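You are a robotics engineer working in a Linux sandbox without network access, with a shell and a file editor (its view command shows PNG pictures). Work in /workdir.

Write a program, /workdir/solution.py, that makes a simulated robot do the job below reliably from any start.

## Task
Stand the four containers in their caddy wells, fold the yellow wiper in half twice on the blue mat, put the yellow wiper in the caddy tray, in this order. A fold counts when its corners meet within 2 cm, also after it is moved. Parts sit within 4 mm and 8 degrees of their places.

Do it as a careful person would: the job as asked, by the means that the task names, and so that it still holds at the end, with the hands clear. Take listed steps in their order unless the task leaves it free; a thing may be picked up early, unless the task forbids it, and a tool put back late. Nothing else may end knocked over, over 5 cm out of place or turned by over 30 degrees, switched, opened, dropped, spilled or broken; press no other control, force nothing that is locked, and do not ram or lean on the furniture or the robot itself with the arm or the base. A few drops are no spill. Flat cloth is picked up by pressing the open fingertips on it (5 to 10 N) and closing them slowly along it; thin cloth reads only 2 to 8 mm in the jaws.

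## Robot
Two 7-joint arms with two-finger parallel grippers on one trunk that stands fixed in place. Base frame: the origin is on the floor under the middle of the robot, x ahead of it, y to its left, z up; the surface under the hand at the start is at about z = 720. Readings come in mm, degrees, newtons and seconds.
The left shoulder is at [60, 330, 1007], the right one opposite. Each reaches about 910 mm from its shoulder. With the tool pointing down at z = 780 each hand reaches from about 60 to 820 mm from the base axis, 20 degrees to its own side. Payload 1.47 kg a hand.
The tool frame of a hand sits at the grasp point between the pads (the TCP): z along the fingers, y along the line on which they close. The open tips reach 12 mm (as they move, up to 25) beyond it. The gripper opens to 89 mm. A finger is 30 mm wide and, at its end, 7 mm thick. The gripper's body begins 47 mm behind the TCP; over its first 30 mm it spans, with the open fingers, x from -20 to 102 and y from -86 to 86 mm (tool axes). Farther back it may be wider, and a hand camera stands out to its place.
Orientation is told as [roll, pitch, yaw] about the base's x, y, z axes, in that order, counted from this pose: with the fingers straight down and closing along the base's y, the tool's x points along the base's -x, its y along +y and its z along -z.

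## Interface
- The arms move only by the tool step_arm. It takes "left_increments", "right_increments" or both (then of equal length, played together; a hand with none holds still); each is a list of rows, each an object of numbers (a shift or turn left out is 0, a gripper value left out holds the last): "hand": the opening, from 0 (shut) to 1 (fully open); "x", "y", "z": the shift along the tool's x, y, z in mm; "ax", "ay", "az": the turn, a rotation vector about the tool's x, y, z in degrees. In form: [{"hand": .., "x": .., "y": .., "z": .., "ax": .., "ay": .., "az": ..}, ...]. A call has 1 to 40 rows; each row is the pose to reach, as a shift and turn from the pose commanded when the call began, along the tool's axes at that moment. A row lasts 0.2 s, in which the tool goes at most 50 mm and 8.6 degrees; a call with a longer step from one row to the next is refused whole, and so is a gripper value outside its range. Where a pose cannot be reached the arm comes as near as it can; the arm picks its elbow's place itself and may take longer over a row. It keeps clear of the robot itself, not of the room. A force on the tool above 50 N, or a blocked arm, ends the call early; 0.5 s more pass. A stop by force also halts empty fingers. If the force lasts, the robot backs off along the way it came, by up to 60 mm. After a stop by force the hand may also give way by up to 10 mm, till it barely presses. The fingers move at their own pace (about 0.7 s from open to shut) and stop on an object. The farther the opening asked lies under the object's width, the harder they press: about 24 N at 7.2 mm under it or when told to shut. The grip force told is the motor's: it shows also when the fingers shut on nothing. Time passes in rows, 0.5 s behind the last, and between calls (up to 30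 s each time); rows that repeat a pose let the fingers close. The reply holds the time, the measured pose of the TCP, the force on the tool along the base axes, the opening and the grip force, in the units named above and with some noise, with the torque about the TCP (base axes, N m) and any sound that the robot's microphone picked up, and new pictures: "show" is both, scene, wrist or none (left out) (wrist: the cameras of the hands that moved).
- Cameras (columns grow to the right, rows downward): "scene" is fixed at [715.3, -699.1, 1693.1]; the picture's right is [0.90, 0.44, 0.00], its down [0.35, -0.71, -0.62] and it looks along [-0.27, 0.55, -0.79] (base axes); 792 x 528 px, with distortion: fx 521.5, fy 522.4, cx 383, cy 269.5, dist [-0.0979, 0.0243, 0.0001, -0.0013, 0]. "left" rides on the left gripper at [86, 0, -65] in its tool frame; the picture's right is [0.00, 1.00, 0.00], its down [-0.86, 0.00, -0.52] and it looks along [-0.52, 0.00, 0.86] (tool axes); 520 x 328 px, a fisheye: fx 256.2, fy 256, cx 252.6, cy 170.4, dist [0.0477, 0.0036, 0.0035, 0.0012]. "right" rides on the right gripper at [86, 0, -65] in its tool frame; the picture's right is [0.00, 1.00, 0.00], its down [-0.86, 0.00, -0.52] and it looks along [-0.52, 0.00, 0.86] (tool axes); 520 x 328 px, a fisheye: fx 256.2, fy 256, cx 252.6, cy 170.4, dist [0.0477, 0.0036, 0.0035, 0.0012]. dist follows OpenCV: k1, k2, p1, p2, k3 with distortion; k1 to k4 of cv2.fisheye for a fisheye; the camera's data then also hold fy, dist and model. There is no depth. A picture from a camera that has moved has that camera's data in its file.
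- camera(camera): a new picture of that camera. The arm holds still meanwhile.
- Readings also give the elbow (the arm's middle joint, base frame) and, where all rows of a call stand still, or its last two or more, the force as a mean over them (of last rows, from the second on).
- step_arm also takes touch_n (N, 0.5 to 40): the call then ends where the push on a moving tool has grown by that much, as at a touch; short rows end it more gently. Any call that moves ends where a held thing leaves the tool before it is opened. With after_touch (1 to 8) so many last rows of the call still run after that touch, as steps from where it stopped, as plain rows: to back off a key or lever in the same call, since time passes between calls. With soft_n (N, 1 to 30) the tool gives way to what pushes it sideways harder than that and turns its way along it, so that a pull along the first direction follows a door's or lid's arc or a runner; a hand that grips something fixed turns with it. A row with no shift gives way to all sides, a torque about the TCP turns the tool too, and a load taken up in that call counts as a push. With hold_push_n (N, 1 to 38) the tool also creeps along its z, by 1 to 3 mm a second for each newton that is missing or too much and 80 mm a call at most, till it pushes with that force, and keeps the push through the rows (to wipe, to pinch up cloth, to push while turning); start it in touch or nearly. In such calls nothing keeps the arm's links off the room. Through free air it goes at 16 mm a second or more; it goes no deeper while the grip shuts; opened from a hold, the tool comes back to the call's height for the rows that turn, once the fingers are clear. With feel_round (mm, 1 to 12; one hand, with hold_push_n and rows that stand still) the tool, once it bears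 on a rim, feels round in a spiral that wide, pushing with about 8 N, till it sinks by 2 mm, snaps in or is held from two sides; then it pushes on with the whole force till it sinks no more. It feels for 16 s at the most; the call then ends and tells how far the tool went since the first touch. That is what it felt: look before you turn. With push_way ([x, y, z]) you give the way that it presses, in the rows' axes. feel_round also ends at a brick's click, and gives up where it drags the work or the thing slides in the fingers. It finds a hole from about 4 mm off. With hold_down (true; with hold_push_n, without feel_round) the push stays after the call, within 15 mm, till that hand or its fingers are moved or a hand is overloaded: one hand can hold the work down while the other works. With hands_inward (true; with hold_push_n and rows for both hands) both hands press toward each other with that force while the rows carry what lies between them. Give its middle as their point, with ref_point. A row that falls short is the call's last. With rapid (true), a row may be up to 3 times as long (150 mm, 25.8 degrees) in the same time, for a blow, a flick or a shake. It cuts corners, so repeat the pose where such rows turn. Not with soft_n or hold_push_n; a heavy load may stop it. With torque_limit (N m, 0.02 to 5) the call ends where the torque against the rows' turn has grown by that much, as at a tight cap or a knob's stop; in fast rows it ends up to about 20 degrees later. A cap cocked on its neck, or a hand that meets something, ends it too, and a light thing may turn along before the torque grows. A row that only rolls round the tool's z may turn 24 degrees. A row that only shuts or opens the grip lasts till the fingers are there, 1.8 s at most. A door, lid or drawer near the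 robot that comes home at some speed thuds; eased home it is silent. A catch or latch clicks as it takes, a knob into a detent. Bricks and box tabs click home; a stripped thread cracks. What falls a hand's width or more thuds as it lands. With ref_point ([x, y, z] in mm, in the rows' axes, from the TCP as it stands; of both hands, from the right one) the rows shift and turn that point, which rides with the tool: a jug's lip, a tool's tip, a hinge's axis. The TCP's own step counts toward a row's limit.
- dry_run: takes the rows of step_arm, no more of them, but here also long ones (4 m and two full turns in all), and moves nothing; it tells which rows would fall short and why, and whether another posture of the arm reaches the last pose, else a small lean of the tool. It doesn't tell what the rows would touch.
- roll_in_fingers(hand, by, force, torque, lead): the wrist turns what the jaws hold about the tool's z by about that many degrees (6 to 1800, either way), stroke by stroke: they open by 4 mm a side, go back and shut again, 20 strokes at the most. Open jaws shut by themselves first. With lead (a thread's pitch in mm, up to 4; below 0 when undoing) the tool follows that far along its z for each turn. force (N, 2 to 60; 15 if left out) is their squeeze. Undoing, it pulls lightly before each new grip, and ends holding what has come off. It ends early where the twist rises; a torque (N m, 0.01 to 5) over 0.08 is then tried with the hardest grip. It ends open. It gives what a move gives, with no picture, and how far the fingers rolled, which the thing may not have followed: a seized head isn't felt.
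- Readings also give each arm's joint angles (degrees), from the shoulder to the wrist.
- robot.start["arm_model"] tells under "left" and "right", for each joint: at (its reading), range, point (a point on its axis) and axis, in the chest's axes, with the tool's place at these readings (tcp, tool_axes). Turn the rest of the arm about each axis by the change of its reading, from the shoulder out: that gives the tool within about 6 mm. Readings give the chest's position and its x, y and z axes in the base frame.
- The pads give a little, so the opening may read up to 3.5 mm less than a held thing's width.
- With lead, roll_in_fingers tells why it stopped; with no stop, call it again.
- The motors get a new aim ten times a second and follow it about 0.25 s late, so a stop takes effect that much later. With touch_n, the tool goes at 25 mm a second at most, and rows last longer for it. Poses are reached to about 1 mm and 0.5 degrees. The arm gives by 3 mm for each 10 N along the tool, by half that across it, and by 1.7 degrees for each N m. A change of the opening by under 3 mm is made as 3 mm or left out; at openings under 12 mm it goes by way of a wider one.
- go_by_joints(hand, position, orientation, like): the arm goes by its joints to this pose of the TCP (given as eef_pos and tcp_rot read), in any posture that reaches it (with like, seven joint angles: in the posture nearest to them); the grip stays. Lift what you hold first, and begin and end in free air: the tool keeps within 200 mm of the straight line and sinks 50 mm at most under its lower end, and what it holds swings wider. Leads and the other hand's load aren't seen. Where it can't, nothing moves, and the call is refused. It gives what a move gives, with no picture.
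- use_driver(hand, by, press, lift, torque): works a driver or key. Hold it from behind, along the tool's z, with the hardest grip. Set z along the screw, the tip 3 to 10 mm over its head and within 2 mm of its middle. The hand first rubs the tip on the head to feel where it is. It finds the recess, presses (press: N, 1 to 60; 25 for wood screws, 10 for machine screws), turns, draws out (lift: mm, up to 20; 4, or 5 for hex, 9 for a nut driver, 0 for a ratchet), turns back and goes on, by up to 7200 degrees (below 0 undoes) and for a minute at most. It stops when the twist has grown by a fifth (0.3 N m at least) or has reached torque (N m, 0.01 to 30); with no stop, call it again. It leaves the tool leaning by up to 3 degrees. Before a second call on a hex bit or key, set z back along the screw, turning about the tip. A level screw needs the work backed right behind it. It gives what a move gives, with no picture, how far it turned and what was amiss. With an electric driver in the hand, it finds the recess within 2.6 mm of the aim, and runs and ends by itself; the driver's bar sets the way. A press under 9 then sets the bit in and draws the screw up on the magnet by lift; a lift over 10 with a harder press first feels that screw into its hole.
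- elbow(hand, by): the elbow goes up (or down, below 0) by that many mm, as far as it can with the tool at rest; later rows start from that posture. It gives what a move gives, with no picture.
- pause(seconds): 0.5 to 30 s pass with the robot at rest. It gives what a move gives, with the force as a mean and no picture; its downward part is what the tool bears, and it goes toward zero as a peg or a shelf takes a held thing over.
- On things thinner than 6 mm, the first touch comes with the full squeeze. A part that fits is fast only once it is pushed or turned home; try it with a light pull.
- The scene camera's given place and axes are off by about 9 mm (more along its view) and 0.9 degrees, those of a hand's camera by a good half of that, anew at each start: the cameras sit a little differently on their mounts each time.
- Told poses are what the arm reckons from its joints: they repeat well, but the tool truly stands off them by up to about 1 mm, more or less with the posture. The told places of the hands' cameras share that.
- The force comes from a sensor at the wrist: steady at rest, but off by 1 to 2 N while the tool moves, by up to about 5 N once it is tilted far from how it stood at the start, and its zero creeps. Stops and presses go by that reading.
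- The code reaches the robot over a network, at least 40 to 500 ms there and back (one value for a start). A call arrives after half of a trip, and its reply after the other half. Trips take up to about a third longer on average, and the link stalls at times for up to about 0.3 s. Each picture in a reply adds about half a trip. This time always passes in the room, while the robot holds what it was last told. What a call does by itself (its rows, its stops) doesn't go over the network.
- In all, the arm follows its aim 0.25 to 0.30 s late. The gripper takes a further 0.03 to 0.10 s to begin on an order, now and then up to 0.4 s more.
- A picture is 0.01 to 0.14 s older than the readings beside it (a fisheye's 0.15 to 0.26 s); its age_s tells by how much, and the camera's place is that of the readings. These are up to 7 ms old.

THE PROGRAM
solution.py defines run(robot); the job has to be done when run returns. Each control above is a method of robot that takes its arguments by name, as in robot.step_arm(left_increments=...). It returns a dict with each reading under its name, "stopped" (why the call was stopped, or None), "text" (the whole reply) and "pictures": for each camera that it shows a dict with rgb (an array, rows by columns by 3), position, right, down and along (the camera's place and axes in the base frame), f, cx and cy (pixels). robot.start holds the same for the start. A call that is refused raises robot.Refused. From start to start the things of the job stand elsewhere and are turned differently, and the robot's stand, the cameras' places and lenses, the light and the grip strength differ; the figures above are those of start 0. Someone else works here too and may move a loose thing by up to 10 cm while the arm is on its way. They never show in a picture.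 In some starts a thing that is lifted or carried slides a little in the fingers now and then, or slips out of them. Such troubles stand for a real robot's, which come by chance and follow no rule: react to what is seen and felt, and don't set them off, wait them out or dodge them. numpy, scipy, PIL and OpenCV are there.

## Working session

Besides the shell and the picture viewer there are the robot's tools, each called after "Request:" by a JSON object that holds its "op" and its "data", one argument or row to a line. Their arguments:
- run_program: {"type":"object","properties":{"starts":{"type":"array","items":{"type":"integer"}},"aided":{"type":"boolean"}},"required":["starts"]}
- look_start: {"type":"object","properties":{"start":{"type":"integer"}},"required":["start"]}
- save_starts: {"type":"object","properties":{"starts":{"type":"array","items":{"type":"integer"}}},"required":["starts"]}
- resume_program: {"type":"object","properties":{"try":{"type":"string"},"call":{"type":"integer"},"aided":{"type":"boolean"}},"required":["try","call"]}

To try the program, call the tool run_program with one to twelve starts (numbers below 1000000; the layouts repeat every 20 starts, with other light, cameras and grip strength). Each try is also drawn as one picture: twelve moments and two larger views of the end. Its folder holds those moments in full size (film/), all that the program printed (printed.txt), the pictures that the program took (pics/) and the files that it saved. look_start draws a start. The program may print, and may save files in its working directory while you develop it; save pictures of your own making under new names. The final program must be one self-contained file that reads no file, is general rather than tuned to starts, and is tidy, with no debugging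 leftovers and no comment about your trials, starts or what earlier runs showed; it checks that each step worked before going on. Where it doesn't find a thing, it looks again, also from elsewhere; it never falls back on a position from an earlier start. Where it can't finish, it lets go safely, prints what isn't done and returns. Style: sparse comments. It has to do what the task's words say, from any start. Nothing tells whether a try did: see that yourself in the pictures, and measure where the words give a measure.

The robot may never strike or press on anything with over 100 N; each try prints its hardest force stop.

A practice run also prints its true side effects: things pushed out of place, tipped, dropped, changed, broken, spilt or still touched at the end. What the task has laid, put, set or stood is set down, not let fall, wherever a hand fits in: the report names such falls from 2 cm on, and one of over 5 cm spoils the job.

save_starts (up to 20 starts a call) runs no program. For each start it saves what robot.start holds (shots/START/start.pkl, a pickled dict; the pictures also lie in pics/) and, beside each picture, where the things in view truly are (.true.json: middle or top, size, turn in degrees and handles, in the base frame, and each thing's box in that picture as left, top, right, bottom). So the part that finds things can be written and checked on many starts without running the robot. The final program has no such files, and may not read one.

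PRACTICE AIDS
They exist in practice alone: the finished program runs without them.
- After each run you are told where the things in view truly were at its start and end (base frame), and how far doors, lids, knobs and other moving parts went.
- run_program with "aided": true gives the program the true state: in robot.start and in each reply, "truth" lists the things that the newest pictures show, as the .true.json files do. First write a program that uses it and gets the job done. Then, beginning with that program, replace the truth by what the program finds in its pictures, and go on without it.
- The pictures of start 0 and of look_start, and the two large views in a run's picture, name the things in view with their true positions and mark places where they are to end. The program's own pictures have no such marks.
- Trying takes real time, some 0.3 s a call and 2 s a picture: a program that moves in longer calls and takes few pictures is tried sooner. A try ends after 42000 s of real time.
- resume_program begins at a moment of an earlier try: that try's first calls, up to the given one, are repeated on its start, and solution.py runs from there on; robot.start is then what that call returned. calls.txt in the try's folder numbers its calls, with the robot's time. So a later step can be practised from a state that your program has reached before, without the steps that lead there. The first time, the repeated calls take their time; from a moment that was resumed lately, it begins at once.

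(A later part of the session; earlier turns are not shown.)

View /workdir/dev/m.png

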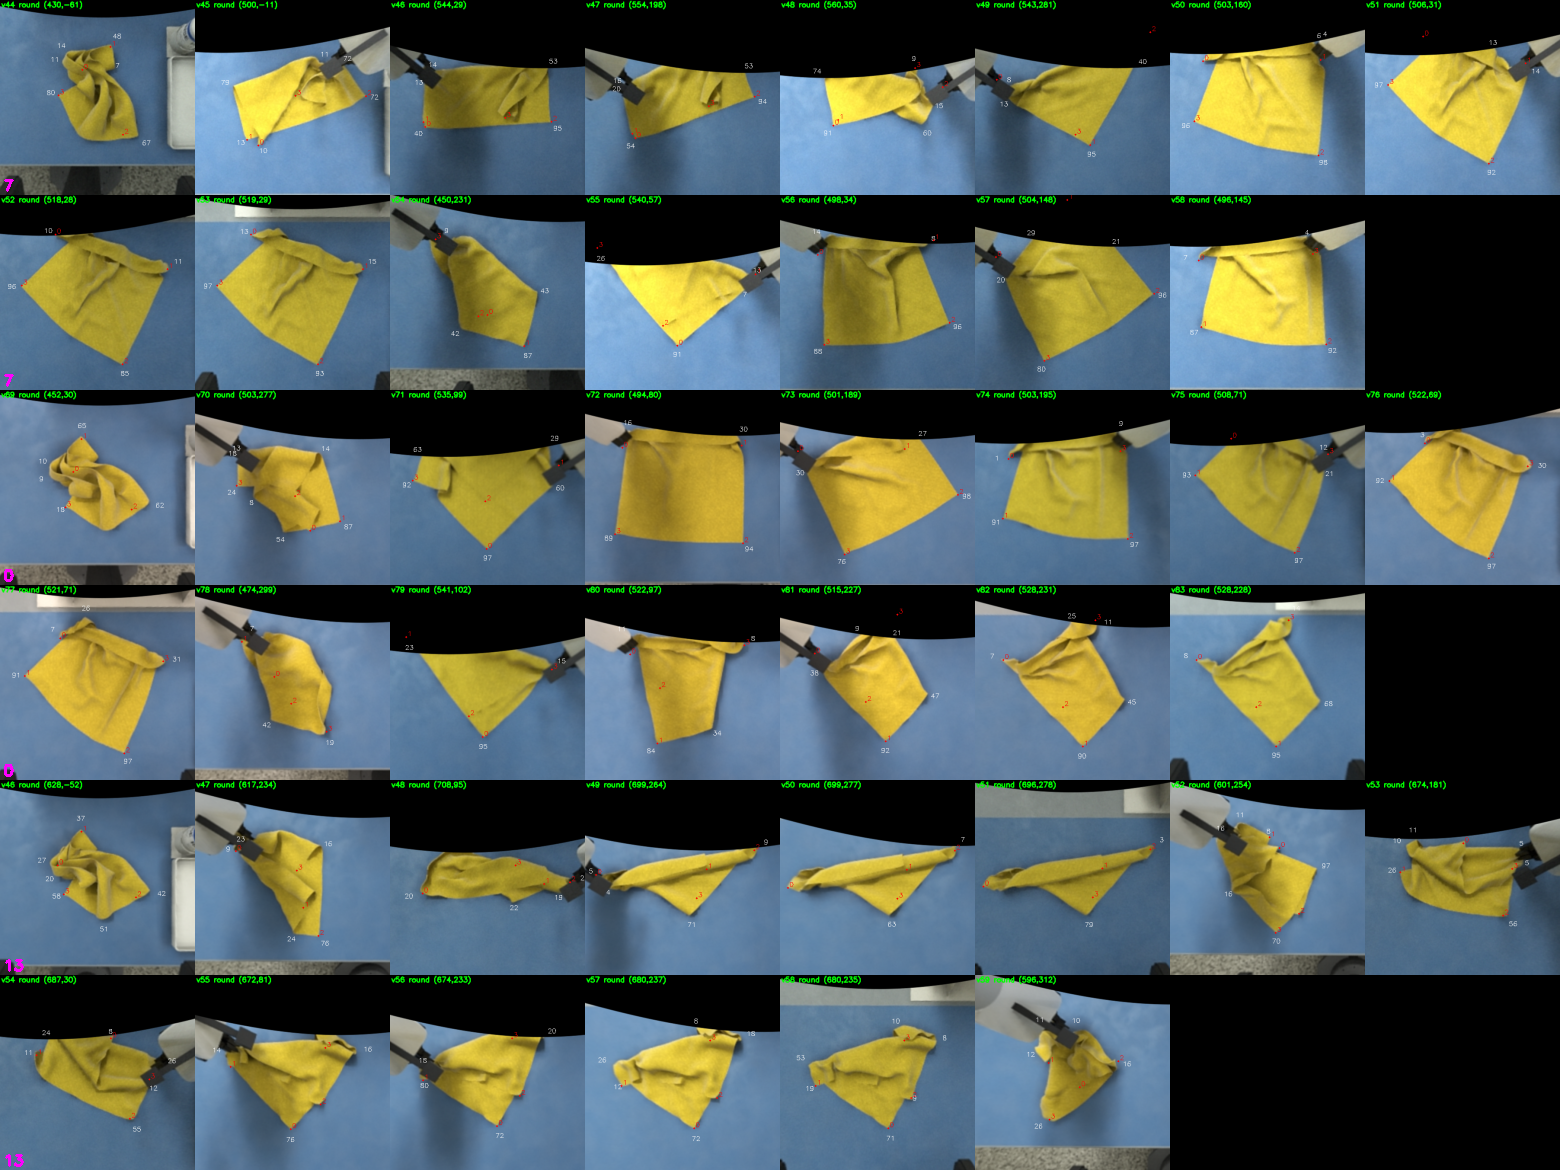

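```bash
cd /workdir && cat src/p3_bench.py
```

```text
# ---------------------------------------------------------------- the bench

TRAVEL_Z = 900.0
CONTAINER_TRIES = 9


def hand_boxes(opening, load=None):
    """The hand and its load as boxes in the tool frame (lower and upper corners, y mirrored)."""
    gap = opening / 2
    boxes = [[(-15, gap, -12), (15, gap + 12, 25)], [(-17, gap, -47), (17, gap + 34, -12)],
             [(-20, 0, -150), (20, 86, -47)], [(20, 0, -110), (102, 35, -47)], [(-55, 0, -260), (50, 50, -58)]]
    if load:
        boxes.append([(-0.85 * load.radius, 0, -20), (0.85 * load.radius, load.radius, load.grasp)])
    return np.array(boxes, float)


def container_points(container, foot, axis=UP):
    """Points all over a container."""
    side = unit(np.cross(axis, [0.0, 1.0, 0.0] if axis[2] > 0.5 else UP))
    ring = heading(np.arange(0, 360, 36)).T @ np.array([side, np.cross(axis, side)])
    body = 90 if container is RINSE else container.height
    rings = [(h, container.radius) for h in np.linspace(10, body, 5)] + [(container.height, 2.0), container.lid[:2]]
    return np.concatenate([foot + h * axis + r * ring for h, r in rings])


class Bench:
    """What is known of the work place, and the looks that tell it."""

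    def __init__(self, robot):
        self.robot = robot
        self.arms = Arms(robot)
        self.mounts = {h: np.zeros(6) for h in HANDS}
        self.middle = None
        self.caddy = None
        self.standing = {}
        self.lying = {}
        self.seated = set()
        self.heap = np.zeros((0, 2))

    def look(self, hand):
        reply = self.robot.camera(camera=hand)
        keep(hand, reply, self.mounts[hand])  #D
        return View(reply["pictures"][hand], self.mounts[hand])

    def look_from(self, poses, rise=True):
        if rise:
            self.arms.rise(poses, TRAVEL_Z)
        self.arms.move(poses, rest=2, opening=JAW_SPAN, speed=240)
        return {hand: self.look(hand) for hand in poses}

    def well(self, container):
        return self.caddy[:2] + turned(container.well, self.caddy[2])

    def survey(self, shift):
        """Calibrate the hand cameras and find the mat, the caddy and the things on the mat."""
        self.arms.park(HANDS)
        middle = 470 + shift
        for _ in range(2):
            over = middle
            first = self.look_from({h: view_pose([over + 50, 320 * SIDE[h]], 380, 180) for h in HANDS})
            middle = find_mat(first.values())
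            if abs(middle - over) < 55:
                break
        caddy, share = find_caddy(first["right"], [middle - 40, -320], (120, 220))
        if share < 0.4:
            raise Trouble("the caddy was not found")
        views = {h: [first[h]] for h in HANDS}
        for yaw in (90, 270):
            side = heading(yaw)
            seen = self.look_from({"left": view_pose([middle - 20, 300] - 40 * side, 340, yaw),
                                   "right": view_pose(caddy[:2] + [70, 0] - 25 * side, 260, yaw, 15)})
            for hand in HANDS:
                views[hand].append(seen[hand])
        self.mounts, self.middle, self.caddy = calibrate(views, middle, caddy)
        note("survey", self.mounts, self.middle, self.caddy)  #D
        self.note_containers(views["left"] + views["right"][:1], CONTAINERS, [self.middle, 250], (215, 450))
        self.note_heap([views["left"][0], views["right"][0]])

    def note_containers(self, views, containers, centre, half, least=0.6):
        found = []
        for container in containers:
            spot, fit = find_upright(views, container, centre, half)
            note("  see", container.name, spot, round(fit, 2), off(container, spot))  #D
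            if fit > least:
                self.standing[container] = spot
                self.lying.pop(container, None)
                found.append(container)
        return found

    def note_lying(self, view, container, centre, half, least=0.75):
        middle, angle, fit = find_lying([view], container, centre, half)
        note("  lying?", container.name, middle, angle, round(fit, 2), off(container, middle))  #D
        if fit > least:
            self.lying[container] = middle, angle
        return fit > least

    def note_heap(self, views):
        grid = plane_grid([self.middle, 0], (230, 450), 12.0)
        covered = sum(v.sample(colour_maps(v)["yellow"], lift(grid, MAT_Z + 15)) for v in views) > 0.6
        self.heap = grid[ndimage.binary_opening(covered, np.ones((2, 2)))]

    def obstacles(self, but=None):
        """Points on everything that stands on the mat."""
        found = [lift(self.heap, MAT_Z + 53), caddy_rims(self.caddy)[0]]
        found += [container_points(c, lift(spot, MAT_Z)) for c, spot in self.standing.items() if c is not but]
        found += [container_points(c, lift(self.well(c), CADDY_FLOOR)) for c in self.seated if c is not but]
        for container, (middle, angle) in self.lying.items():
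            if container is not but:
                foot = lift(middle - heading(angle) * container.height / 2, self.ground(middle) + container.radius)
                found.append(container_points(container, foot, lift(heading(angle), 0)))
        return np.concatenate(found)

    def in_tray(self, spot, margin=0.0):
        return np.all(np.abs(turned(spot - self.caddy[:2], -self.caddy[2])) < TRAY_HALF - margin, -1)

    def ground(self, spot):
        return CADDY_FLOOR if self.in_tray(spot) else MAT_Z

    def clearance(self, poses, opening, obstacles, load=None):
        """The gap that the hand keeps at each pose; a gap along the tool counts threefold."""
        poses = np.array(poses, float)
        axes = Rotation.from_euler("xyz", poses[:, :2:-1], degrees=True).as_matrix() * [-1, 1, -1]
        near = obstacles[norm(obstacles[:, None, :2] - poses[::4, :2]).min(1) < 260]
        local = (near - poses[:, None, :3]) @ axes
        local[..., 1] = np.abs(local[..., 1])
        least = np.full(len(poses), 100.0)
        for low, high in hand_boxes(opening, load):
            least = np.minimum(least, norm((local - np.clip(local, low, high)) * [1, 1, 3]).min(1, initial=100))
            corners = np.array(list(itertools.product((low[0], high[0]), (-high[1], high[1]), (low[2], high[2]))))
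            corners = corners @ axes.transpose(0, 2, 1) + poses[:, None, :3]
            least = np.minimum(least, (self.far_limit(corners[..., 2]) - corners[..., 0]).min(1))
        return least

    def far_limit(self, z):
        """What stands behind the mat leans away from it."""
        return self.middle + MAT_DEPTH / 2 + 8 + 0.33 * (z - MAT_Z)

    def on_mat(self, spot, margin):
        return np.abs(spot[..., 0] - self.middle) < MAT_DEPTH / 2 - margin


class Containers:
    """Stands the containers in their wells; what only the left hand reaches is first set down for the right."""

    def __init__(self, bench):
        self.bench, self.arms = bench, bench.arms
        self.gripped = None
        self.tries = dict.fromkeys(CONTAINERS, 0)
        self.lost = {c for c in CONTAINERS if c not in bench.standing}

    @staticmethod
    def opening(container):
        return min(2 * container.radius + 24, JAW_SPAN)

    def best_grasp(self, hand, container, spot, prefer):
        """The pose and clearance of the best grasp at a spot, or None where the hand does not reach."""
        poses = [Pose(*spot, MAT_Z + container.grasp, yaw) for yaw in np.arange(0, 360, 10.0)]
        poses = [p for p in poses if reachable(hand, p, turn=140) and reachable(hand, p._replace(z=TRAVEL_Z))]
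        if not poses:
            return None
        gaps = self.bench.clearance(poses, self.opening(container), self.bench.obstacles(container))
        best = np.argmax(np.minimum(gaps, 22) - 0.02 * np.abs(wrap(np.array([p.yaw for p in poses]) - prefer)))
        return poses[best], gaps[best]

    def choose_hand(self, container):
        """The right hand where it has a good grasp, else the hand with the better one."""
        spot = self.bench.standing[container]
        grasps = {h: self.best_grasp(h, container, spot, 270 if h == "right" else 180) for h in HANDS}
        options = [(min(g[1], 10) + (h == "right"), h) for h, g in grasps.items() if g]
        return max(options, default=(-100, "left"))

    def urgency(self, container):
        """Those that can be grasped come first, and of them the ones that stand in the way of the others."""
        ease = 5.5
        if container in self.bench.standing:
            ease = min(self.choose_hand(container)[0], 6) - self.bench.standing[container][1] / 2000
        return ease - self.tries[container] // 2

    def view_of(self, spot, yaw):
        """A view from beside a spot, by a hand that gets there."""
        options = [(h, view_pose(spot - 80 * heading(a), 330, a)) for a in (yaw, 180, 240, 120) for h in HANDS]
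        hand, pose = max(options, key=lambda o: min(reach_margin(*o), 30, 150 - abs(wrist_turn(*o))) + 5 * (o[1].yaw == yaw)
                         + SIDE[o[0]] * spot[1] / 1000)
        self.arms.park([OTHER[hand]])
        return self.bench.look_from({hand: within_reach(hand, pose)})[hand]

    def search(self, container):
        """Look for a container from more and more places, and from nearer by at whatever resembles it."""
        bench = self.bench
        last = bench.standing.pop(container, bench.lying.pop(container, [(0, 300)])[0])
        places = itertools.product(sorted((300, 60, -300, 500, -150), key=lambda y: abs(y - last[1])), (180, 250, 110))
        for y, yaw in sorted(places, key=lambda place: (place[1] // 70 + 1 + self.tries[container] // 2) % 3):
            centre = np.array([bench.middle - 40, y])
            view = self.view_of(centre, yaw)
            if self.is_seated(view, container):
                bench.seated.add(container)
                return
            spot, fit = max(find_upright([view], container, [bench.middle + 30, y], (250, 400)),
                            find_lying([view], container, [bench.middle + 30, y], (240, 330))[::2], key=lambda f: f[1])
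            if fit > 0.5:
                view = self.view_of(spot, 235 if yaw == 180 else 180)
                upright = find_upright([view], container, spot, 110)[1]
                if (bench.note_lying(view, container, spot, 110, max(0.75, upright + 0.1))
                        or bench.note_containers([view], [container], spot, 110)):
                    return
        raise Trouble(f"the {container.name} was not found")

    def is_seated(self, view, container):
        well = self.bench.well(container)
        spot, fit = find_upright([view], container._replace(bands=container.bands[1:]), well, 12, CADDY_FLOOR)
        note("  seated?", container.name, spot - well, round(fit, 2))  #D
        return fit > 0.6 and norm(spot - well) < 9

    def aim(self, hand, container):
        """Bring the open hand over the container, looking again on the way; gives the grasp."""
        bench, arms = self.bench, self.arms
        arms.park([OTHER[hand]])
        arms.rise([hand], TRAVEL_Z)
        for _ in range(4):
            known = bench.standing[container]
            prefer = (270 if hand == "right" else 180) + (0, -60, 40, -110)[self.tries[container] % 4]
            plan = self.best_grasp(hand, container, known, prefer)
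            if not plan:
                break
            grasp = plan[0]
            arms.rise([hand], TRAVEL_Z)
            arms.go({hand: grasp._replace(z=TRAVEL_Z)}, opening=JAW_SPAN, rest=2, speed=240)
            view = bench.look(hand)
            for other, spot in list(bench.standing.items()):
                if other is not container and norm(spot - known) < 220:
                    bench.note_containers([view], [other], spot, 110, least=0.85)
            spot, fit = find_upright([view], container, known, 120)
            note("  over", container.name, spot, round(fit, 2), off(container, spot))  #D
            if fit < (0.35 if norm(spot - known) < 8 else 0.6):
                break
            bench.standing[container] = spot
            if norm(spot - known) > 12:
                continue
            grasp = grasp._replace(x=spot[0], y=spot[1])
            gap = bench.clearance([grasp], self.opening(container), bench.obstacles(container))[0]
            if gap < min(4, plan[1] - 3):
                continue
            arms.go({hand: grasp._replace(z=MAT_Z + container.height + 30)}, opening=self.opening(container), rest=2)
            near = bench.look(hand)
            spot, fit = find_upright([near], container, grasp[:2], 16)
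            note("  near", container.name, spot, round(fit, 2), off(container, spot), "yaw", grasp.yaw, "gap", gap)  #D
            if norm(spot - grasp[:2]) < (8 if fit > 0.6 else 4) and fit > 0.35:
                bench.standing[container] = spot
                return grasp._replace(x=spot[0], y=spot[1])
        raise Trouble(f"the {container.name} is not where it was seen")

    def holds(self, hand, container):
        return abs(self.arms.width(hand) - 2 * container.radius + 2) < 4.5

    def bands(self, hand, container):
        """The colours down the near side of the held container, 1 mm apart."""
        position, axes = self.arms.frame(hand)
        ring = container.radius * heading(np.arange(-30, 31, 10)).T
        depths = np.arange(container.height) + container.grasp - container.height
        view = self.bench.look(hand)
        return np.log(view.sample(view.rgb, position + np.array([lift(ring, d) for d in depths]) @ axes.T).mean(1) + 15)

    def sag(self, hand, container):
        """How far the container has slid down in the fingers since they took it."""
        now, count = self.bands(hand, container), container.height - 50
        changes = [now[shift:shift + count] - self.gripped[:count] for shift in range(46)]
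        sag = np.argmin([np.abs(change - change.mean(0)).mean() for change in changes])
        note("  sag", sag)  #D
        return sag

    def pick(self, hand, container):
        grasp = self.aim(hand, container)
        self.arms.go({hand: grasp._replace(z=self.arms.pose(hand).z)})
        if self.arms.move({hand: grasp}, speed=25, touch_n=5):
            raise Trouble(f"the hand met something over the {container.name}")
        self.arms.grip([hand], 2 * container.radius - 9)
        note("  grip", hand, self.arms.width(hand), self.arms.read(hand, "gripper_force"), self.arms.read(hand, "force"))  #D
        if not self.holds(hand, container):
            raise Trouble(f"the {container.name} is not in the fingers")
        self.gripped = self.bands(hand, container)

    def route(self, hand, container, goal, heights):
        """The lowest and shortest clear way to a pose over the goal, as poses to pass."""
        start, obstacles = self.arms.pose(hand), self.bench.obstacles(container)
        yaws = np.array([start.yaw, wound(hand, goal).yaw])
        ends = np.array([start[:2], goal[:2]])
        vias = plane_grid([self.bench.middle, ends[:, 1].mean()], (180, 300), 30.0).reshape(-1, 2)
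        vias = np.vstack([ends.mean(0), vias[np.argsort(norm(vias - ends[0]) + norm(vias - ends[1]))[:120]]])
        share = np.linspace(0, 1, 16)[:, None]
        for foot in heights:
            z = foot + container.grasp
            tight = self.bench.clearance([Pose(*p, z, yaw) for p, yaw in zip(ends, yaws)], 2 * container.radius,
                                         obstacles, container).min()
            for via, turn in itertools.product(vias, (0.5, 1, 0)):
                corners = np.array([Pose(*ends[0], z, yaws[0]), Pose(*via, z, yaws[0] + turn * (yaws[1] - yaws[0])),
                                    Pose(*ends[1], z, yaws[1])])
                poses = np.vstack([a + (b - a) * share for a, b in zip(corners, corners[1:])])
                if (all(reachable(hand, Pose(*c), 4) for c in corners) and self.bench.clearance(
                        poses, 2 * container.radius, obstacles, container).min() > np.clip(tight - 2, 3, 14)):
                    return [Pose(*c) for c in corners]
        raise Trouble(f"there is no clear way for the {container.name}")

    def carry(self, hand, container, goal, heights):
        way = self.route(hand, container, goal, heights)
        note("  route", np.round(way).tolist())  #D
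        for pose, speed in zip(way, (80, 160, 160)):
            self.arms.go({hand: pose}, speed=speed)
            self.bench.standing[container] = np.array(pose[:2])
            if not self.holds(hand, container) or pose is way[0] and self.sag(hand, container) > 12:
                raise Trouble(f"the {container.name} slipped")

    def free_spot(self, hand, container):
        """A clear place on the mat, near the hand, where the right hand can take the container."""
        bench, here = self.bench, np.array(self.arms.pose(hand)[:2])
        obstacles = bench.obstacles(container)
        spots = plane_grid([bench.middle, 0], (165, 330), 15.0).reshape(-1, 2)
        room = norm(spots[:, None] - obstacles[:, :2]).min(1) - container.radius
        room[bench.in_tray(spots)] = 0
        cost = norm(spots - here) + 0.5 * spots[:, 1] + 8 * np.maximum(70 - room, 0)
        for k in np.argsort(cost):
            taken = self.best_grasp("right", container, spots[k], 270) if room[k] > 20 else None
            if taken and taken[1] > 15 and reach_margin("right", taken[0]._replace(z=TRAVEL_Z)) > 30:
                put = self.best_grasp(hand, container, spots[k], self.arms.pose(hand).yaw)
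                if put and put[1] > 15:
                    return put[0]
        raise Trouble("there is no free place on the mat")

    def let_go(self, hand, container):
        self.arms.grip([hand], self.opening(container) - 8)
        self.arms.rise([hand], TRAVEL_Z, speed=150)

    def set_down(self, hand, container, spare=0.0):
        goal = self.free_spot(hand, container)
        self.carry(hand, container, goal, MAT_Z + spare + np.array([18, 62, 160]))
        if self.arms.pose(hand).z > goal.z + 50:
            self.arms.move({hand: goal._replace(z=goal.z + 45)}, speed=100)
        touched = self.arms.feel_down(hand, goal.z - 8, 3)
        note("  set", touched, self.arms.pose(hand).z - goal.z, self.arms.read(hand, "force"))  #D
        self.let_go(hand, container)

    def seat_pose(self, container):
        bench = self.bench
        poses = [Pose(*bench.well(container), CADDY_FLOOR + container.grasp, bench.caddy[2] + yaw) for yaw in (270, 90)]
        gaps = bench.clearance(poses, self.opening(container) - 8, bench.obstacles(container))
        return poses[int(gaps[0] < min(gaps[1], 8))]

    def check_caddy(self, view):
        caddy, share = fit_caddy([view], self.bench.caddy)
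        note("  caddy", caddy - self.bench.caddy, share)  #D
        if share < 0.25:
            caddy, share = find_caddy(view, self.bench.caddy[:2], 110)
        moved = share >= 0.3 and norm(caddy[:2] - self.bench.caddy[:2]) + 2.5 * abs(caddy[2] - self.bench.caddy[2]) > 2
        if moved:
            self.bench.caddy = caddy
        return moved

    def insert(self, container):
        """Lower the held container into its well; tells whether it went down to the floor."""
        arms = self.arms
        for _ in range(3):
            seat = self.seat_pose(container)
            self.carry("right", container, seat, WELL_TOP + np.array([32, 140]))
            if self.sag("right", container) > 4:
                return False
            arms.go({"right": seat._replace(z=seat.z + 55)}, speed=100, rest=2)
            if not self.check_caddy(self.bench.look("right")):
                break
        arms.feel_down("right", seat.z + 36, 3, 25)
        arms.move({"right": seat._replace(z=arms.pose("right").z)})
        touched = arms.move({"right": seat._replace(z=seat.z - 5)}, speed=14, touch_n=4)
        note("  down", bool(touched), np.array(arms.pose("right")) - seat, arms.read("right", "force"))  #D
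        for radius in (4, 8, None):
            if not self.holds("right", container):
                raise Trouble(f"the {container.name} slipped")
            short = arms.pose("right").z - seat.z
            if short < 14 or short - self.sag("right", container) < 14:
                return True
            if radius:
                arms.send({"right": [{"z": 0.0}] * 2}, hold_push_n=8, feel_round=radius)
                note("  feel", np.array(arms.pose("right")) - seat, arms.state["text"][-300:])  #D
        return False

    def raising(self, container, middle, angle):
        """Poses that take a lying container with a slanted hand, turn it upright and set it down."""
        ground = self.bench.ground(middle)
        length = min(0.57 * container.height, 62) + 31 - container.radius
        take = Pose(*(middle + heading(angle) * (length - container.height / 2)), ground + 31, angle, 45)
        high = take._replace(z=ground + length + 30)
        return [take, high, high._replace(pitch=0), high._replace(pitch=-45), take._replace(z=ground + length, pitch=-45)]

    def can_raise(self, hand, container, middle, angle):
        bench, poses = self.bench, self.raising(container, middle, angle)
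        return (not bench.in_tray(middle, -60) and bench.on_mat(np.array(poses[0][:2]), 45)
                and all(reachable(hand, p, 30, 125) for p in poses + [poses[0]._replace(z=TRAVEL_Z)])
                and bench.clearance(poses, JAW_SPAN, bench.obstacles(container)).min() > 15)

    def look_at_lying(self, container):
        """The hand that reaches the lying container, and its grasp from above after a look from there."""
        bench = self.bench
        for _ in range(3):
            middle, angle = bench.lying[container]
            options = [(h, within_reach(h, Pose(*middle, bench.ground(middle) + 28, angle + turn), 178))
                       for h in HANDS for turn in (0, 180)]
            options = [(h, p._replace(z=p.z + 0.4 * norm(p[4:]))) for h, p in options if reachable(h, p, 0) and norm(p[4:]) < 17]
            if not options:
                break
            gaps = bench.clearance([p for _, p in options], self.opening(container), bench.obstacles(container))
            ease = [0.02 * reach_margin(h, p) - abs(p.roll) - 0.3 * abs(p.pitch) for h, p in options]
            hand, grasp = options[np.argmax(np.minimum(gaps, 15) + ease)]
            self.arms.park([OTHER[hand]])
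            view = bench.look_from({hand: within_reach(hand, grasp._replace(z=TRAVEL_Z))})[hand]
            if not bench.note_lying(view, container, middle, 120):
                break
            seen, heads = bench.lying[container]
            if norm(seen - middle) < 15 and abs(wrap(heads - angle)) < 15:
                return hand, Pose(*(grasp[:2] + seen - middle), grasp.z, grasp.yaw + wrap(heads - angle), *grasp[4:])
        raise Trouble(f"the {container.name} cannot be taken where it lies")

    def take_lying(self, hand, container, grasp):
        self.arms.go({hand: within_reach(hand, grasp._replace(z=TRAVEL_Z))}, opening=self.opening(container))
        self.arms.go({hand: grasp._replace(z=grasp.z + 70)}, speed=120)
        self.arms.feel_down(hand, grasp.z, 5, 25)
        self.arms.grip([hand], 2 * container.radius - 9)
        if not self.holds(hand, container):
            raise Trouble(f"the {container.name} is not in the fingers")

    def lay_for_raising(self, hand, container, grasp):
        """Move a lying container to where a slanted hand has room for it."""
        bench = self.bench
        middle, angle = bench.lying[container]
        spots = plane_grid([bench.middle, 0], (150, 510), 30.0).reshape(-1, 2)
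        spots = spots[norm(spots[:, None] - bench.obstacles(container)[:, :2]).min(1) > 95]
        for spot, heads in itertools.product(spots[np.argsort(norm(spots - middle))], (90, 270, 135, 225, 180)):
            goal = Pose(*spot, grasp.z + MAT_Z - bench.ground(middle), grasp.yaw + heads - angle, *grasp[4:])
            if (reachable(hand, goal) and reachable(hand, goal._replace(z=TRAVEL_Z), 25)
                    and self.can_raise(hand, container, spot, heads)):
                break
        else:
            raise Trouble(f"there is no room to stand the {container.name} up")
        self.take_lying(hand, container, grasp)
        for pose in (self.arms.pose(hand)._replace(z=TRAVEL_Z), goal._replace(z=TRAVEL_Z), goal._replace(z=goal.z + 25)):
            self.arms.go({hand: within_reach(hand, pose, 170)}, speed=130)
        self.arms.feel_down(hand, goal.z - 3, 3)
        self.let_go(hand, container)
        bench.lying[container] = spot, heads

    def stand_up(self, container):
        bench, arms = self.bench, self.arms
        for _ in range(3):
            hand, grasp = self.look_at_lying(container)
            hands = [h for h in (hand, *HANDS) if self.can_raise(h, container, *bench.lying[container])]
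            if hands:
                break
            self.lay_for_raising(hand, container, grasp)
        else:
            raise Trouble(f"the {container.name} cannot be stood up")
        hand = hands[0]
        take, *turn, put = self.raising(container, *bench.lying[container])
        arms.park([OTHER[hand]])
        self.take_lying(hand, container, take)
        for pose in turn:
            arms.go({hand: pose}, speed=80)
        arms.feel_down(hand, put.z - 10, 3)
        arms.grip([hand], self.opening(container))
        arms.move({hand: Pose(*(put[:2] - 60 * heading(put.yaw)), put.z + 60, *put[3:])}, speed=80)
        arms.park([hand])
        del bench.lying[container]
        bench.standing[container] = put[:2] + (31 - container.radius) * heading(put.yaw)

    def stand(self, container):
        bench = self.bench
        if self.choose_hand(container)[1] == "left":
            self.pick("left", container)
            self.set_down("left", container)
        self.pick("right", container)
        if not self.insert(container):
            self.gripped = self.bands("right", container)
            self.set_down("right", container, 30)
            raise Trouble(f"the {container.name} did not go into its well")
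        self.let_go("right", container)
        bench.standing.pop(container)
        bench.seated.add(container)

    def confirm(self):
        """Look at the wells, from a second side too where a container does not show."""
        bench = self.bench
        doubtful = set(bench.seated)
        for spot, yaw in (((0, 10), 270), ((20, -40), 90), ((190, 0), 180)):
            if doubtful:
                pose = view_pose(bench.caddy[:2] + turned(spot, bench.caddy[2]), 370, yaw, 15)
                view = bench.look_from({"right": pose})["right"]
                self.check_caddy(view)
                doubtful = {c for c in doubtful if not self.is_seated(view, c)}
        bench.seated -= doubtful

    def empty_hands(self):
        """Set down what a hand still holds, where it is, and come clear."""
        arms = self.arms
        for hand in HANDS:
            if arms.width(hand) > 15 and arms.read(hand, "gripper_force") > 5:
                arms.feel_down(hand, MAT_Z + 28, 3, 25)
            arms.grip([hand], min(arms.width(hand) + 18, JAW_SPAN))
        arms.rise(HANDS, TRAVEL_Z, speed=100)

    def run(self):
        bench, tries = self.bench, self.tries
        while True:
            left = [c for c in CONTAINERS if c not in bench.seated and tries[c] < CONTAINER_TRIES]
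            if not left:
                self.confirm()
                self.lost = {c for c in CONTAINERS if c not in bench.seated and tries[c] < CONTAINER_TRIES}
                if not self.lost:
                    return
                continue
            container = left[0]
            try:
                for container in [c for c in left if c in self.lost]:
                    self.search(container)
                    self.lost.remove(container)
                container = max(left, key=self.urgency)
                note("STAND", container.name, self.arms.state["t"])  #D
                if container in bench.lying:
                    self.stand_up(container)
                if container in bench.standing:
                    self.stand(container)
                tries[container] += 1
            except Trouble as trouble:
                note("TROUBLE", str(trouble)[:90], np.array(self.arms.pose("left")), np.array(self.arms.pose("right")), self.arms.state["t"])  #D
                tries[container] += 1
                self.lost.add(container)
                self.empty_hands()
```

```bash
cd /workdir && for s in 8 5; do echo "== $s"; grep -vE "^  see |survey|route" runs/116_start$s/log.txt | awk '/STAND lens|STAND swab/{f=1} f' | cut -c1-170 | tail -n 52; done
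```

```text
== 8
  near duster can [613.4 356.2] 0.78 ('v59', [0.4, 2.2]) yaw 320.00 gap 4.54
  grip left 40.00 24.7 [0.1 0.1 0.3]
  sag 0
  set True -0.10 [-0.2 -0.2  0.5]
  over duster can [596.6 -59.9] 0.89 ('v62', [-0.4, -0.9])
  near duster can [596.  -59.5] 0.89 ('v63', [-1.0, -0.5]) yaw 320.00 gap 21.33
  grip right 40.80 28.2 [-0.3 -0.1  0.5]
  sag 0
  sag 0
  caddy [0.1 0.4 0. ] 0.56
  down True [ 0.5 -0.1 -0.2 -0.1  0.  -0.1] [0.1 0.3 0.3]
STAND lens fluid vial 428.20
  lying? lens fluid vial [494.7 205. ] 135.00 0.97 ('v68', [5.7, -5.0])
  lying? lens fluid vial [487.7 209. ] 315.00 1.00 ('v69', [-1.3, -1.0])
  lying? lens fluid vial [493.7 206. ] 135.00 0.97 ('v70', [4.7, -4.0])
TROUBLE the lens fluid vial cannot be taken where it lies [488.  209.1 900.1 315.    0.   -0.2] [ 381.1 -480.5 1019.6  180.1    0.    -0.1] 449.00
  seated? lens fluid vial [-16. -16.] 0.00
  lying? lens fluid vial [487.7 210. ] 315.00 0.98 ('v72', [-1.3, 0.0])
STAND lens fluid vial 457.70
  lying? lens fluid vial [494.7 205. ] 135.00 0.98 ('v73', [5.7, -5.0])
  lying? lens fluid vial [487.7 209. ] 314.00 1.00 ('v74', [-1.3, -1.0])
  lying? lens fluid vial [494.7 206. ] 136.00 0.98 ('v75', [5.7, -4.0])
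TROUBLE the lens fluid vial cannot be taken where it lies [488.8 208.9 900.5 314.   -0.1  -0.1] [ 380.4 -480.2 1019.2  180.1    0.    -0.1] 474.90
  seated? lens fluid vial [-16. -16.] 0.00
  lying? lens fluid vial [488.7 210. ] 315.00 0.99 ('v77', [-0.3, 0.0])
STAND lens fluid vial 484.60
  lying? lens fluid vial [493.7 206. ] 135.00 0.98 ('v78', [4.7, -4.0])
  lying? lens fluid vial [487.7 209. ] 314.00 0.99 ('v79', [-1.3, -1.0])
  lying? lens fluid vial [493.7 206. ] 135.00 0.98 ('v80', [4.7, -4.0])
TROUBLE the lens fluid vial cannot be taken where it lies [488.  209.3 899.8 313.7  -0.1  -0.2] [ 380.4 -480.2 1019.3  180.1    0.    -0.1] 500.30
  seated? lens fluid vial [-16. -16.] 0.00
  lying? lens fluid vial [488.7 210. ] 315.00 0.98 ('v82', [-0.3, 0.0])
STAND lens fluid vial 509.90
  lying? lens fluid vial [494.7 206. ] 136.00 0.99 ('v83', [5.7, -4.0])
  lying? lens fluid vial [487.7 209. ] 315.00 1.00 ('v84', [-1.3, -1.0])
  lying? lens fluid vial [494.7 206. ] 135.00 0.97 ('v85', [5.7, -4.0])
TROUBLE the lens fluid vial cannot be taken where it lies [488.2 209.1 899.9 314.9   0.2  -0.3] [ 380.4 -480.2 1019.3  180.1    0.    -0.1] 525.60
  seated? lens fluid vial [-16. -16.] 0.00
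  lying? lens fluid vial [488.7 210. ] 315.00 0.99 ('v87', [-0.3, 0.0])
STAND lens fluid vial 537.50
  lying? lens fluid vial [489.7 210. ] 315.00 1.00 ('v88', [0.7, 0.0])
  lying? lens fluid vial [485.7 212. ] 315.00 1.00 ('v89', [-5.3, 3.0])
  lying? lens fluid vial [491.7 209. ] 135.00 0.99 ('v90', [0.7, 0.0])
  lying? lens fluid vial [486.7 212. ] 315.00 0.99 ('v91', [-4.3, 3.0])
TROUBLE the lens fluid vial cannot be taken where it lies [491.6 208.7 900.2 135.3   0.2   0. ] [ 380.4 -480.2 1019.3  180.1    0.    -0.1] 579.60
  caddy [-0.7 -0.8  0.2] 0.67
  seated? swab canister [-1.2 -0.1] 0.93
  seated? duster can [-0.2 -2.2] 0.94
  seated? rinse bottle [ 0.  -0.6] 0.97
CLOTH 3 585.20 429.66 [ 369.1 -290.6   -0.2]
RESULT False 589.50
wall 673.76
== 5
  near swab canister [567.4 135.7] 0.94 ('v60', [-1.6, 1.7]) yaw 310.00 gap 90.46
  grip right 32.40 27.6 [-0.1  0.5 -0.2]
TROUBLE there is no clear way for the swab canister [ 381.2  548.4 1021.   180.     0.1   -0.3] [567.8 135.7 805.9 310.    0.3  -0.1] 433.00
  seated? swab canister [-16. -16.] 0.00
  lying? swab canister [574.8 135. ] 191.00 0.74 ('v63', [5.8, 1.0])
STAND swab canister 453.70
  over swab canister [569.3 135.1] 0.95 ('v64', [0.3, 1.1])
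  near swab canister [569.4 134.7] 0.98 ('v65', [0.4, 0.7]) yaw 160.00 gap 59.57
  grip right 32.10 26.8 [-0.1  0.3  0. ]
TROUBLE there is no clear way for the swab canister [ 380.   549.8 1019.9  179.9    0.    -0.1] [569.  134.5 805.4 160.1   0.1   0. ] 472.80
  seated? swab canister [-16. -16.] 0.00
  lying? swab canister [545.8 132. ] 182.00 0.98 ('v68', [-23.2, -2.0])
STAND swab canister 492.20
  over swab canister [568.4 135.9] 0.91 ('v69', [-0.6, 1.9])
  near swab canister [568.3 136.2] 0.96 ('v70', [-0.7, 2.2]) yaw 270.00 gap 82.26
  grip right 32.40 27.2 [ 0.   0.5 -0.3]
TROUBLE there is no clear way for the swab canister [ 381.5  549.5 1020.6  180.     0.2   -0.1] [568.6 136.3 806.1 270.1  -0.2   0.2] 509.10
  seated? swab canister [-16. -16.] 0.00
  lying? swab canister [557.8 132. ] 185.00 0.97 ('v73', [-11.2, -2.0])
STAND swab canister 529.20
  over swab canister [569.6 135.6] 0.95 ('v74', [0.6, 1.6])
  near swab canister [569.8 135.6] 0.98 ('v75', [0.8, 1.6]) yaw 210.00 gap 61.29
  grip right 32.10 27.7 [-0.2  0.3 -0.1]
TROUBLE there is no clear way for the swab canister [ 380.1  549.9 1020.1  180.1    0.     0.1] [569.9 135.2 806.  209.9   0.1   0.1] 549.20
  seated? swab canister [-16. -16.] 0.00
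  lying? swab canister [572.5 139.7] 238.00 0.73 ('v78', [3.5, 5.7])
STAND swab canister 568.40
  over swab canister [567.5 136.5] 0.91 ('v79', [-1.5, 2.5])
  near swab canister [567.8 135.8] 0.94 ('v80', [-1.2, 1.8]) yaw 310.00 gap 90.47
  grip right 32.40 27.7 [-0.2  0.5  1.9]
TROUBLE there is no clear way for the swab canister [ 380.4  549.2 1018.8  180.2    0.     0.3] [567.8 135.4 807.  309.8   0.   -0.1] 585.80
  seated? swab canister [-16. -16.] 0.00
  lying? swab canister [571.6 139.3] 240.00 0.73 ('v83', [2.6, 6.3])
STAND swab canister 607.20
  over swab canister [569.5 134.4] 0.93 ('v84', [0.5, 1.4])
  near swab canister [569.9 134.3] 0.98 ('v85', [0.9, 1.3]) yaw 160.00 gap 59.32
  grip right 32.10 27.5 [-0.1  0.7 -0.2]
TROUBLE there is no clear way for the swab canister [ 380.6  548.4 1022.   180.1    0.    -0.2] [569.5 134.8 805.9 160.   -0.4  -0.3] 624.30
  seated? swab canister [-16. -16.] 0.00
  lying? swab canister [574.8 135. ] 190.00 0.73 ('v88', [4.8, 1.0])
STAND swab canister 644.70
  over swab canister [568.6 136.5] 0.91 ('v89', [-1.4, 2.5])
  near swab canister [568.9 136.2] 0.97 ('v90', [-1.1, 2.2]) yaw 270.00 gap 82.10
  grip right 32.40 27.8 [-0.3  0.8 -0.2]
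TROUBLE there is no clear way for the swab canister [ 379.6  547.5 1019.6  180.    -0.1   -0.2] [568.4 135.6 806.  270.1  -0.2   0.1] 661.60
  caddy [-0.7 -0.9  0.1] 0.67
  seated? duster can [-0.1 -1.7] 0.95
  seated? lens fluid vial [ 0.5 -0.1] 0.99
  seated? rinse bottle [ 1.6 -1. ] 0.97
CLOTH 3 673.20 479.79 [ 420.7 -338.6    0. ]
RESULT False 677.00
wall 762.57
```

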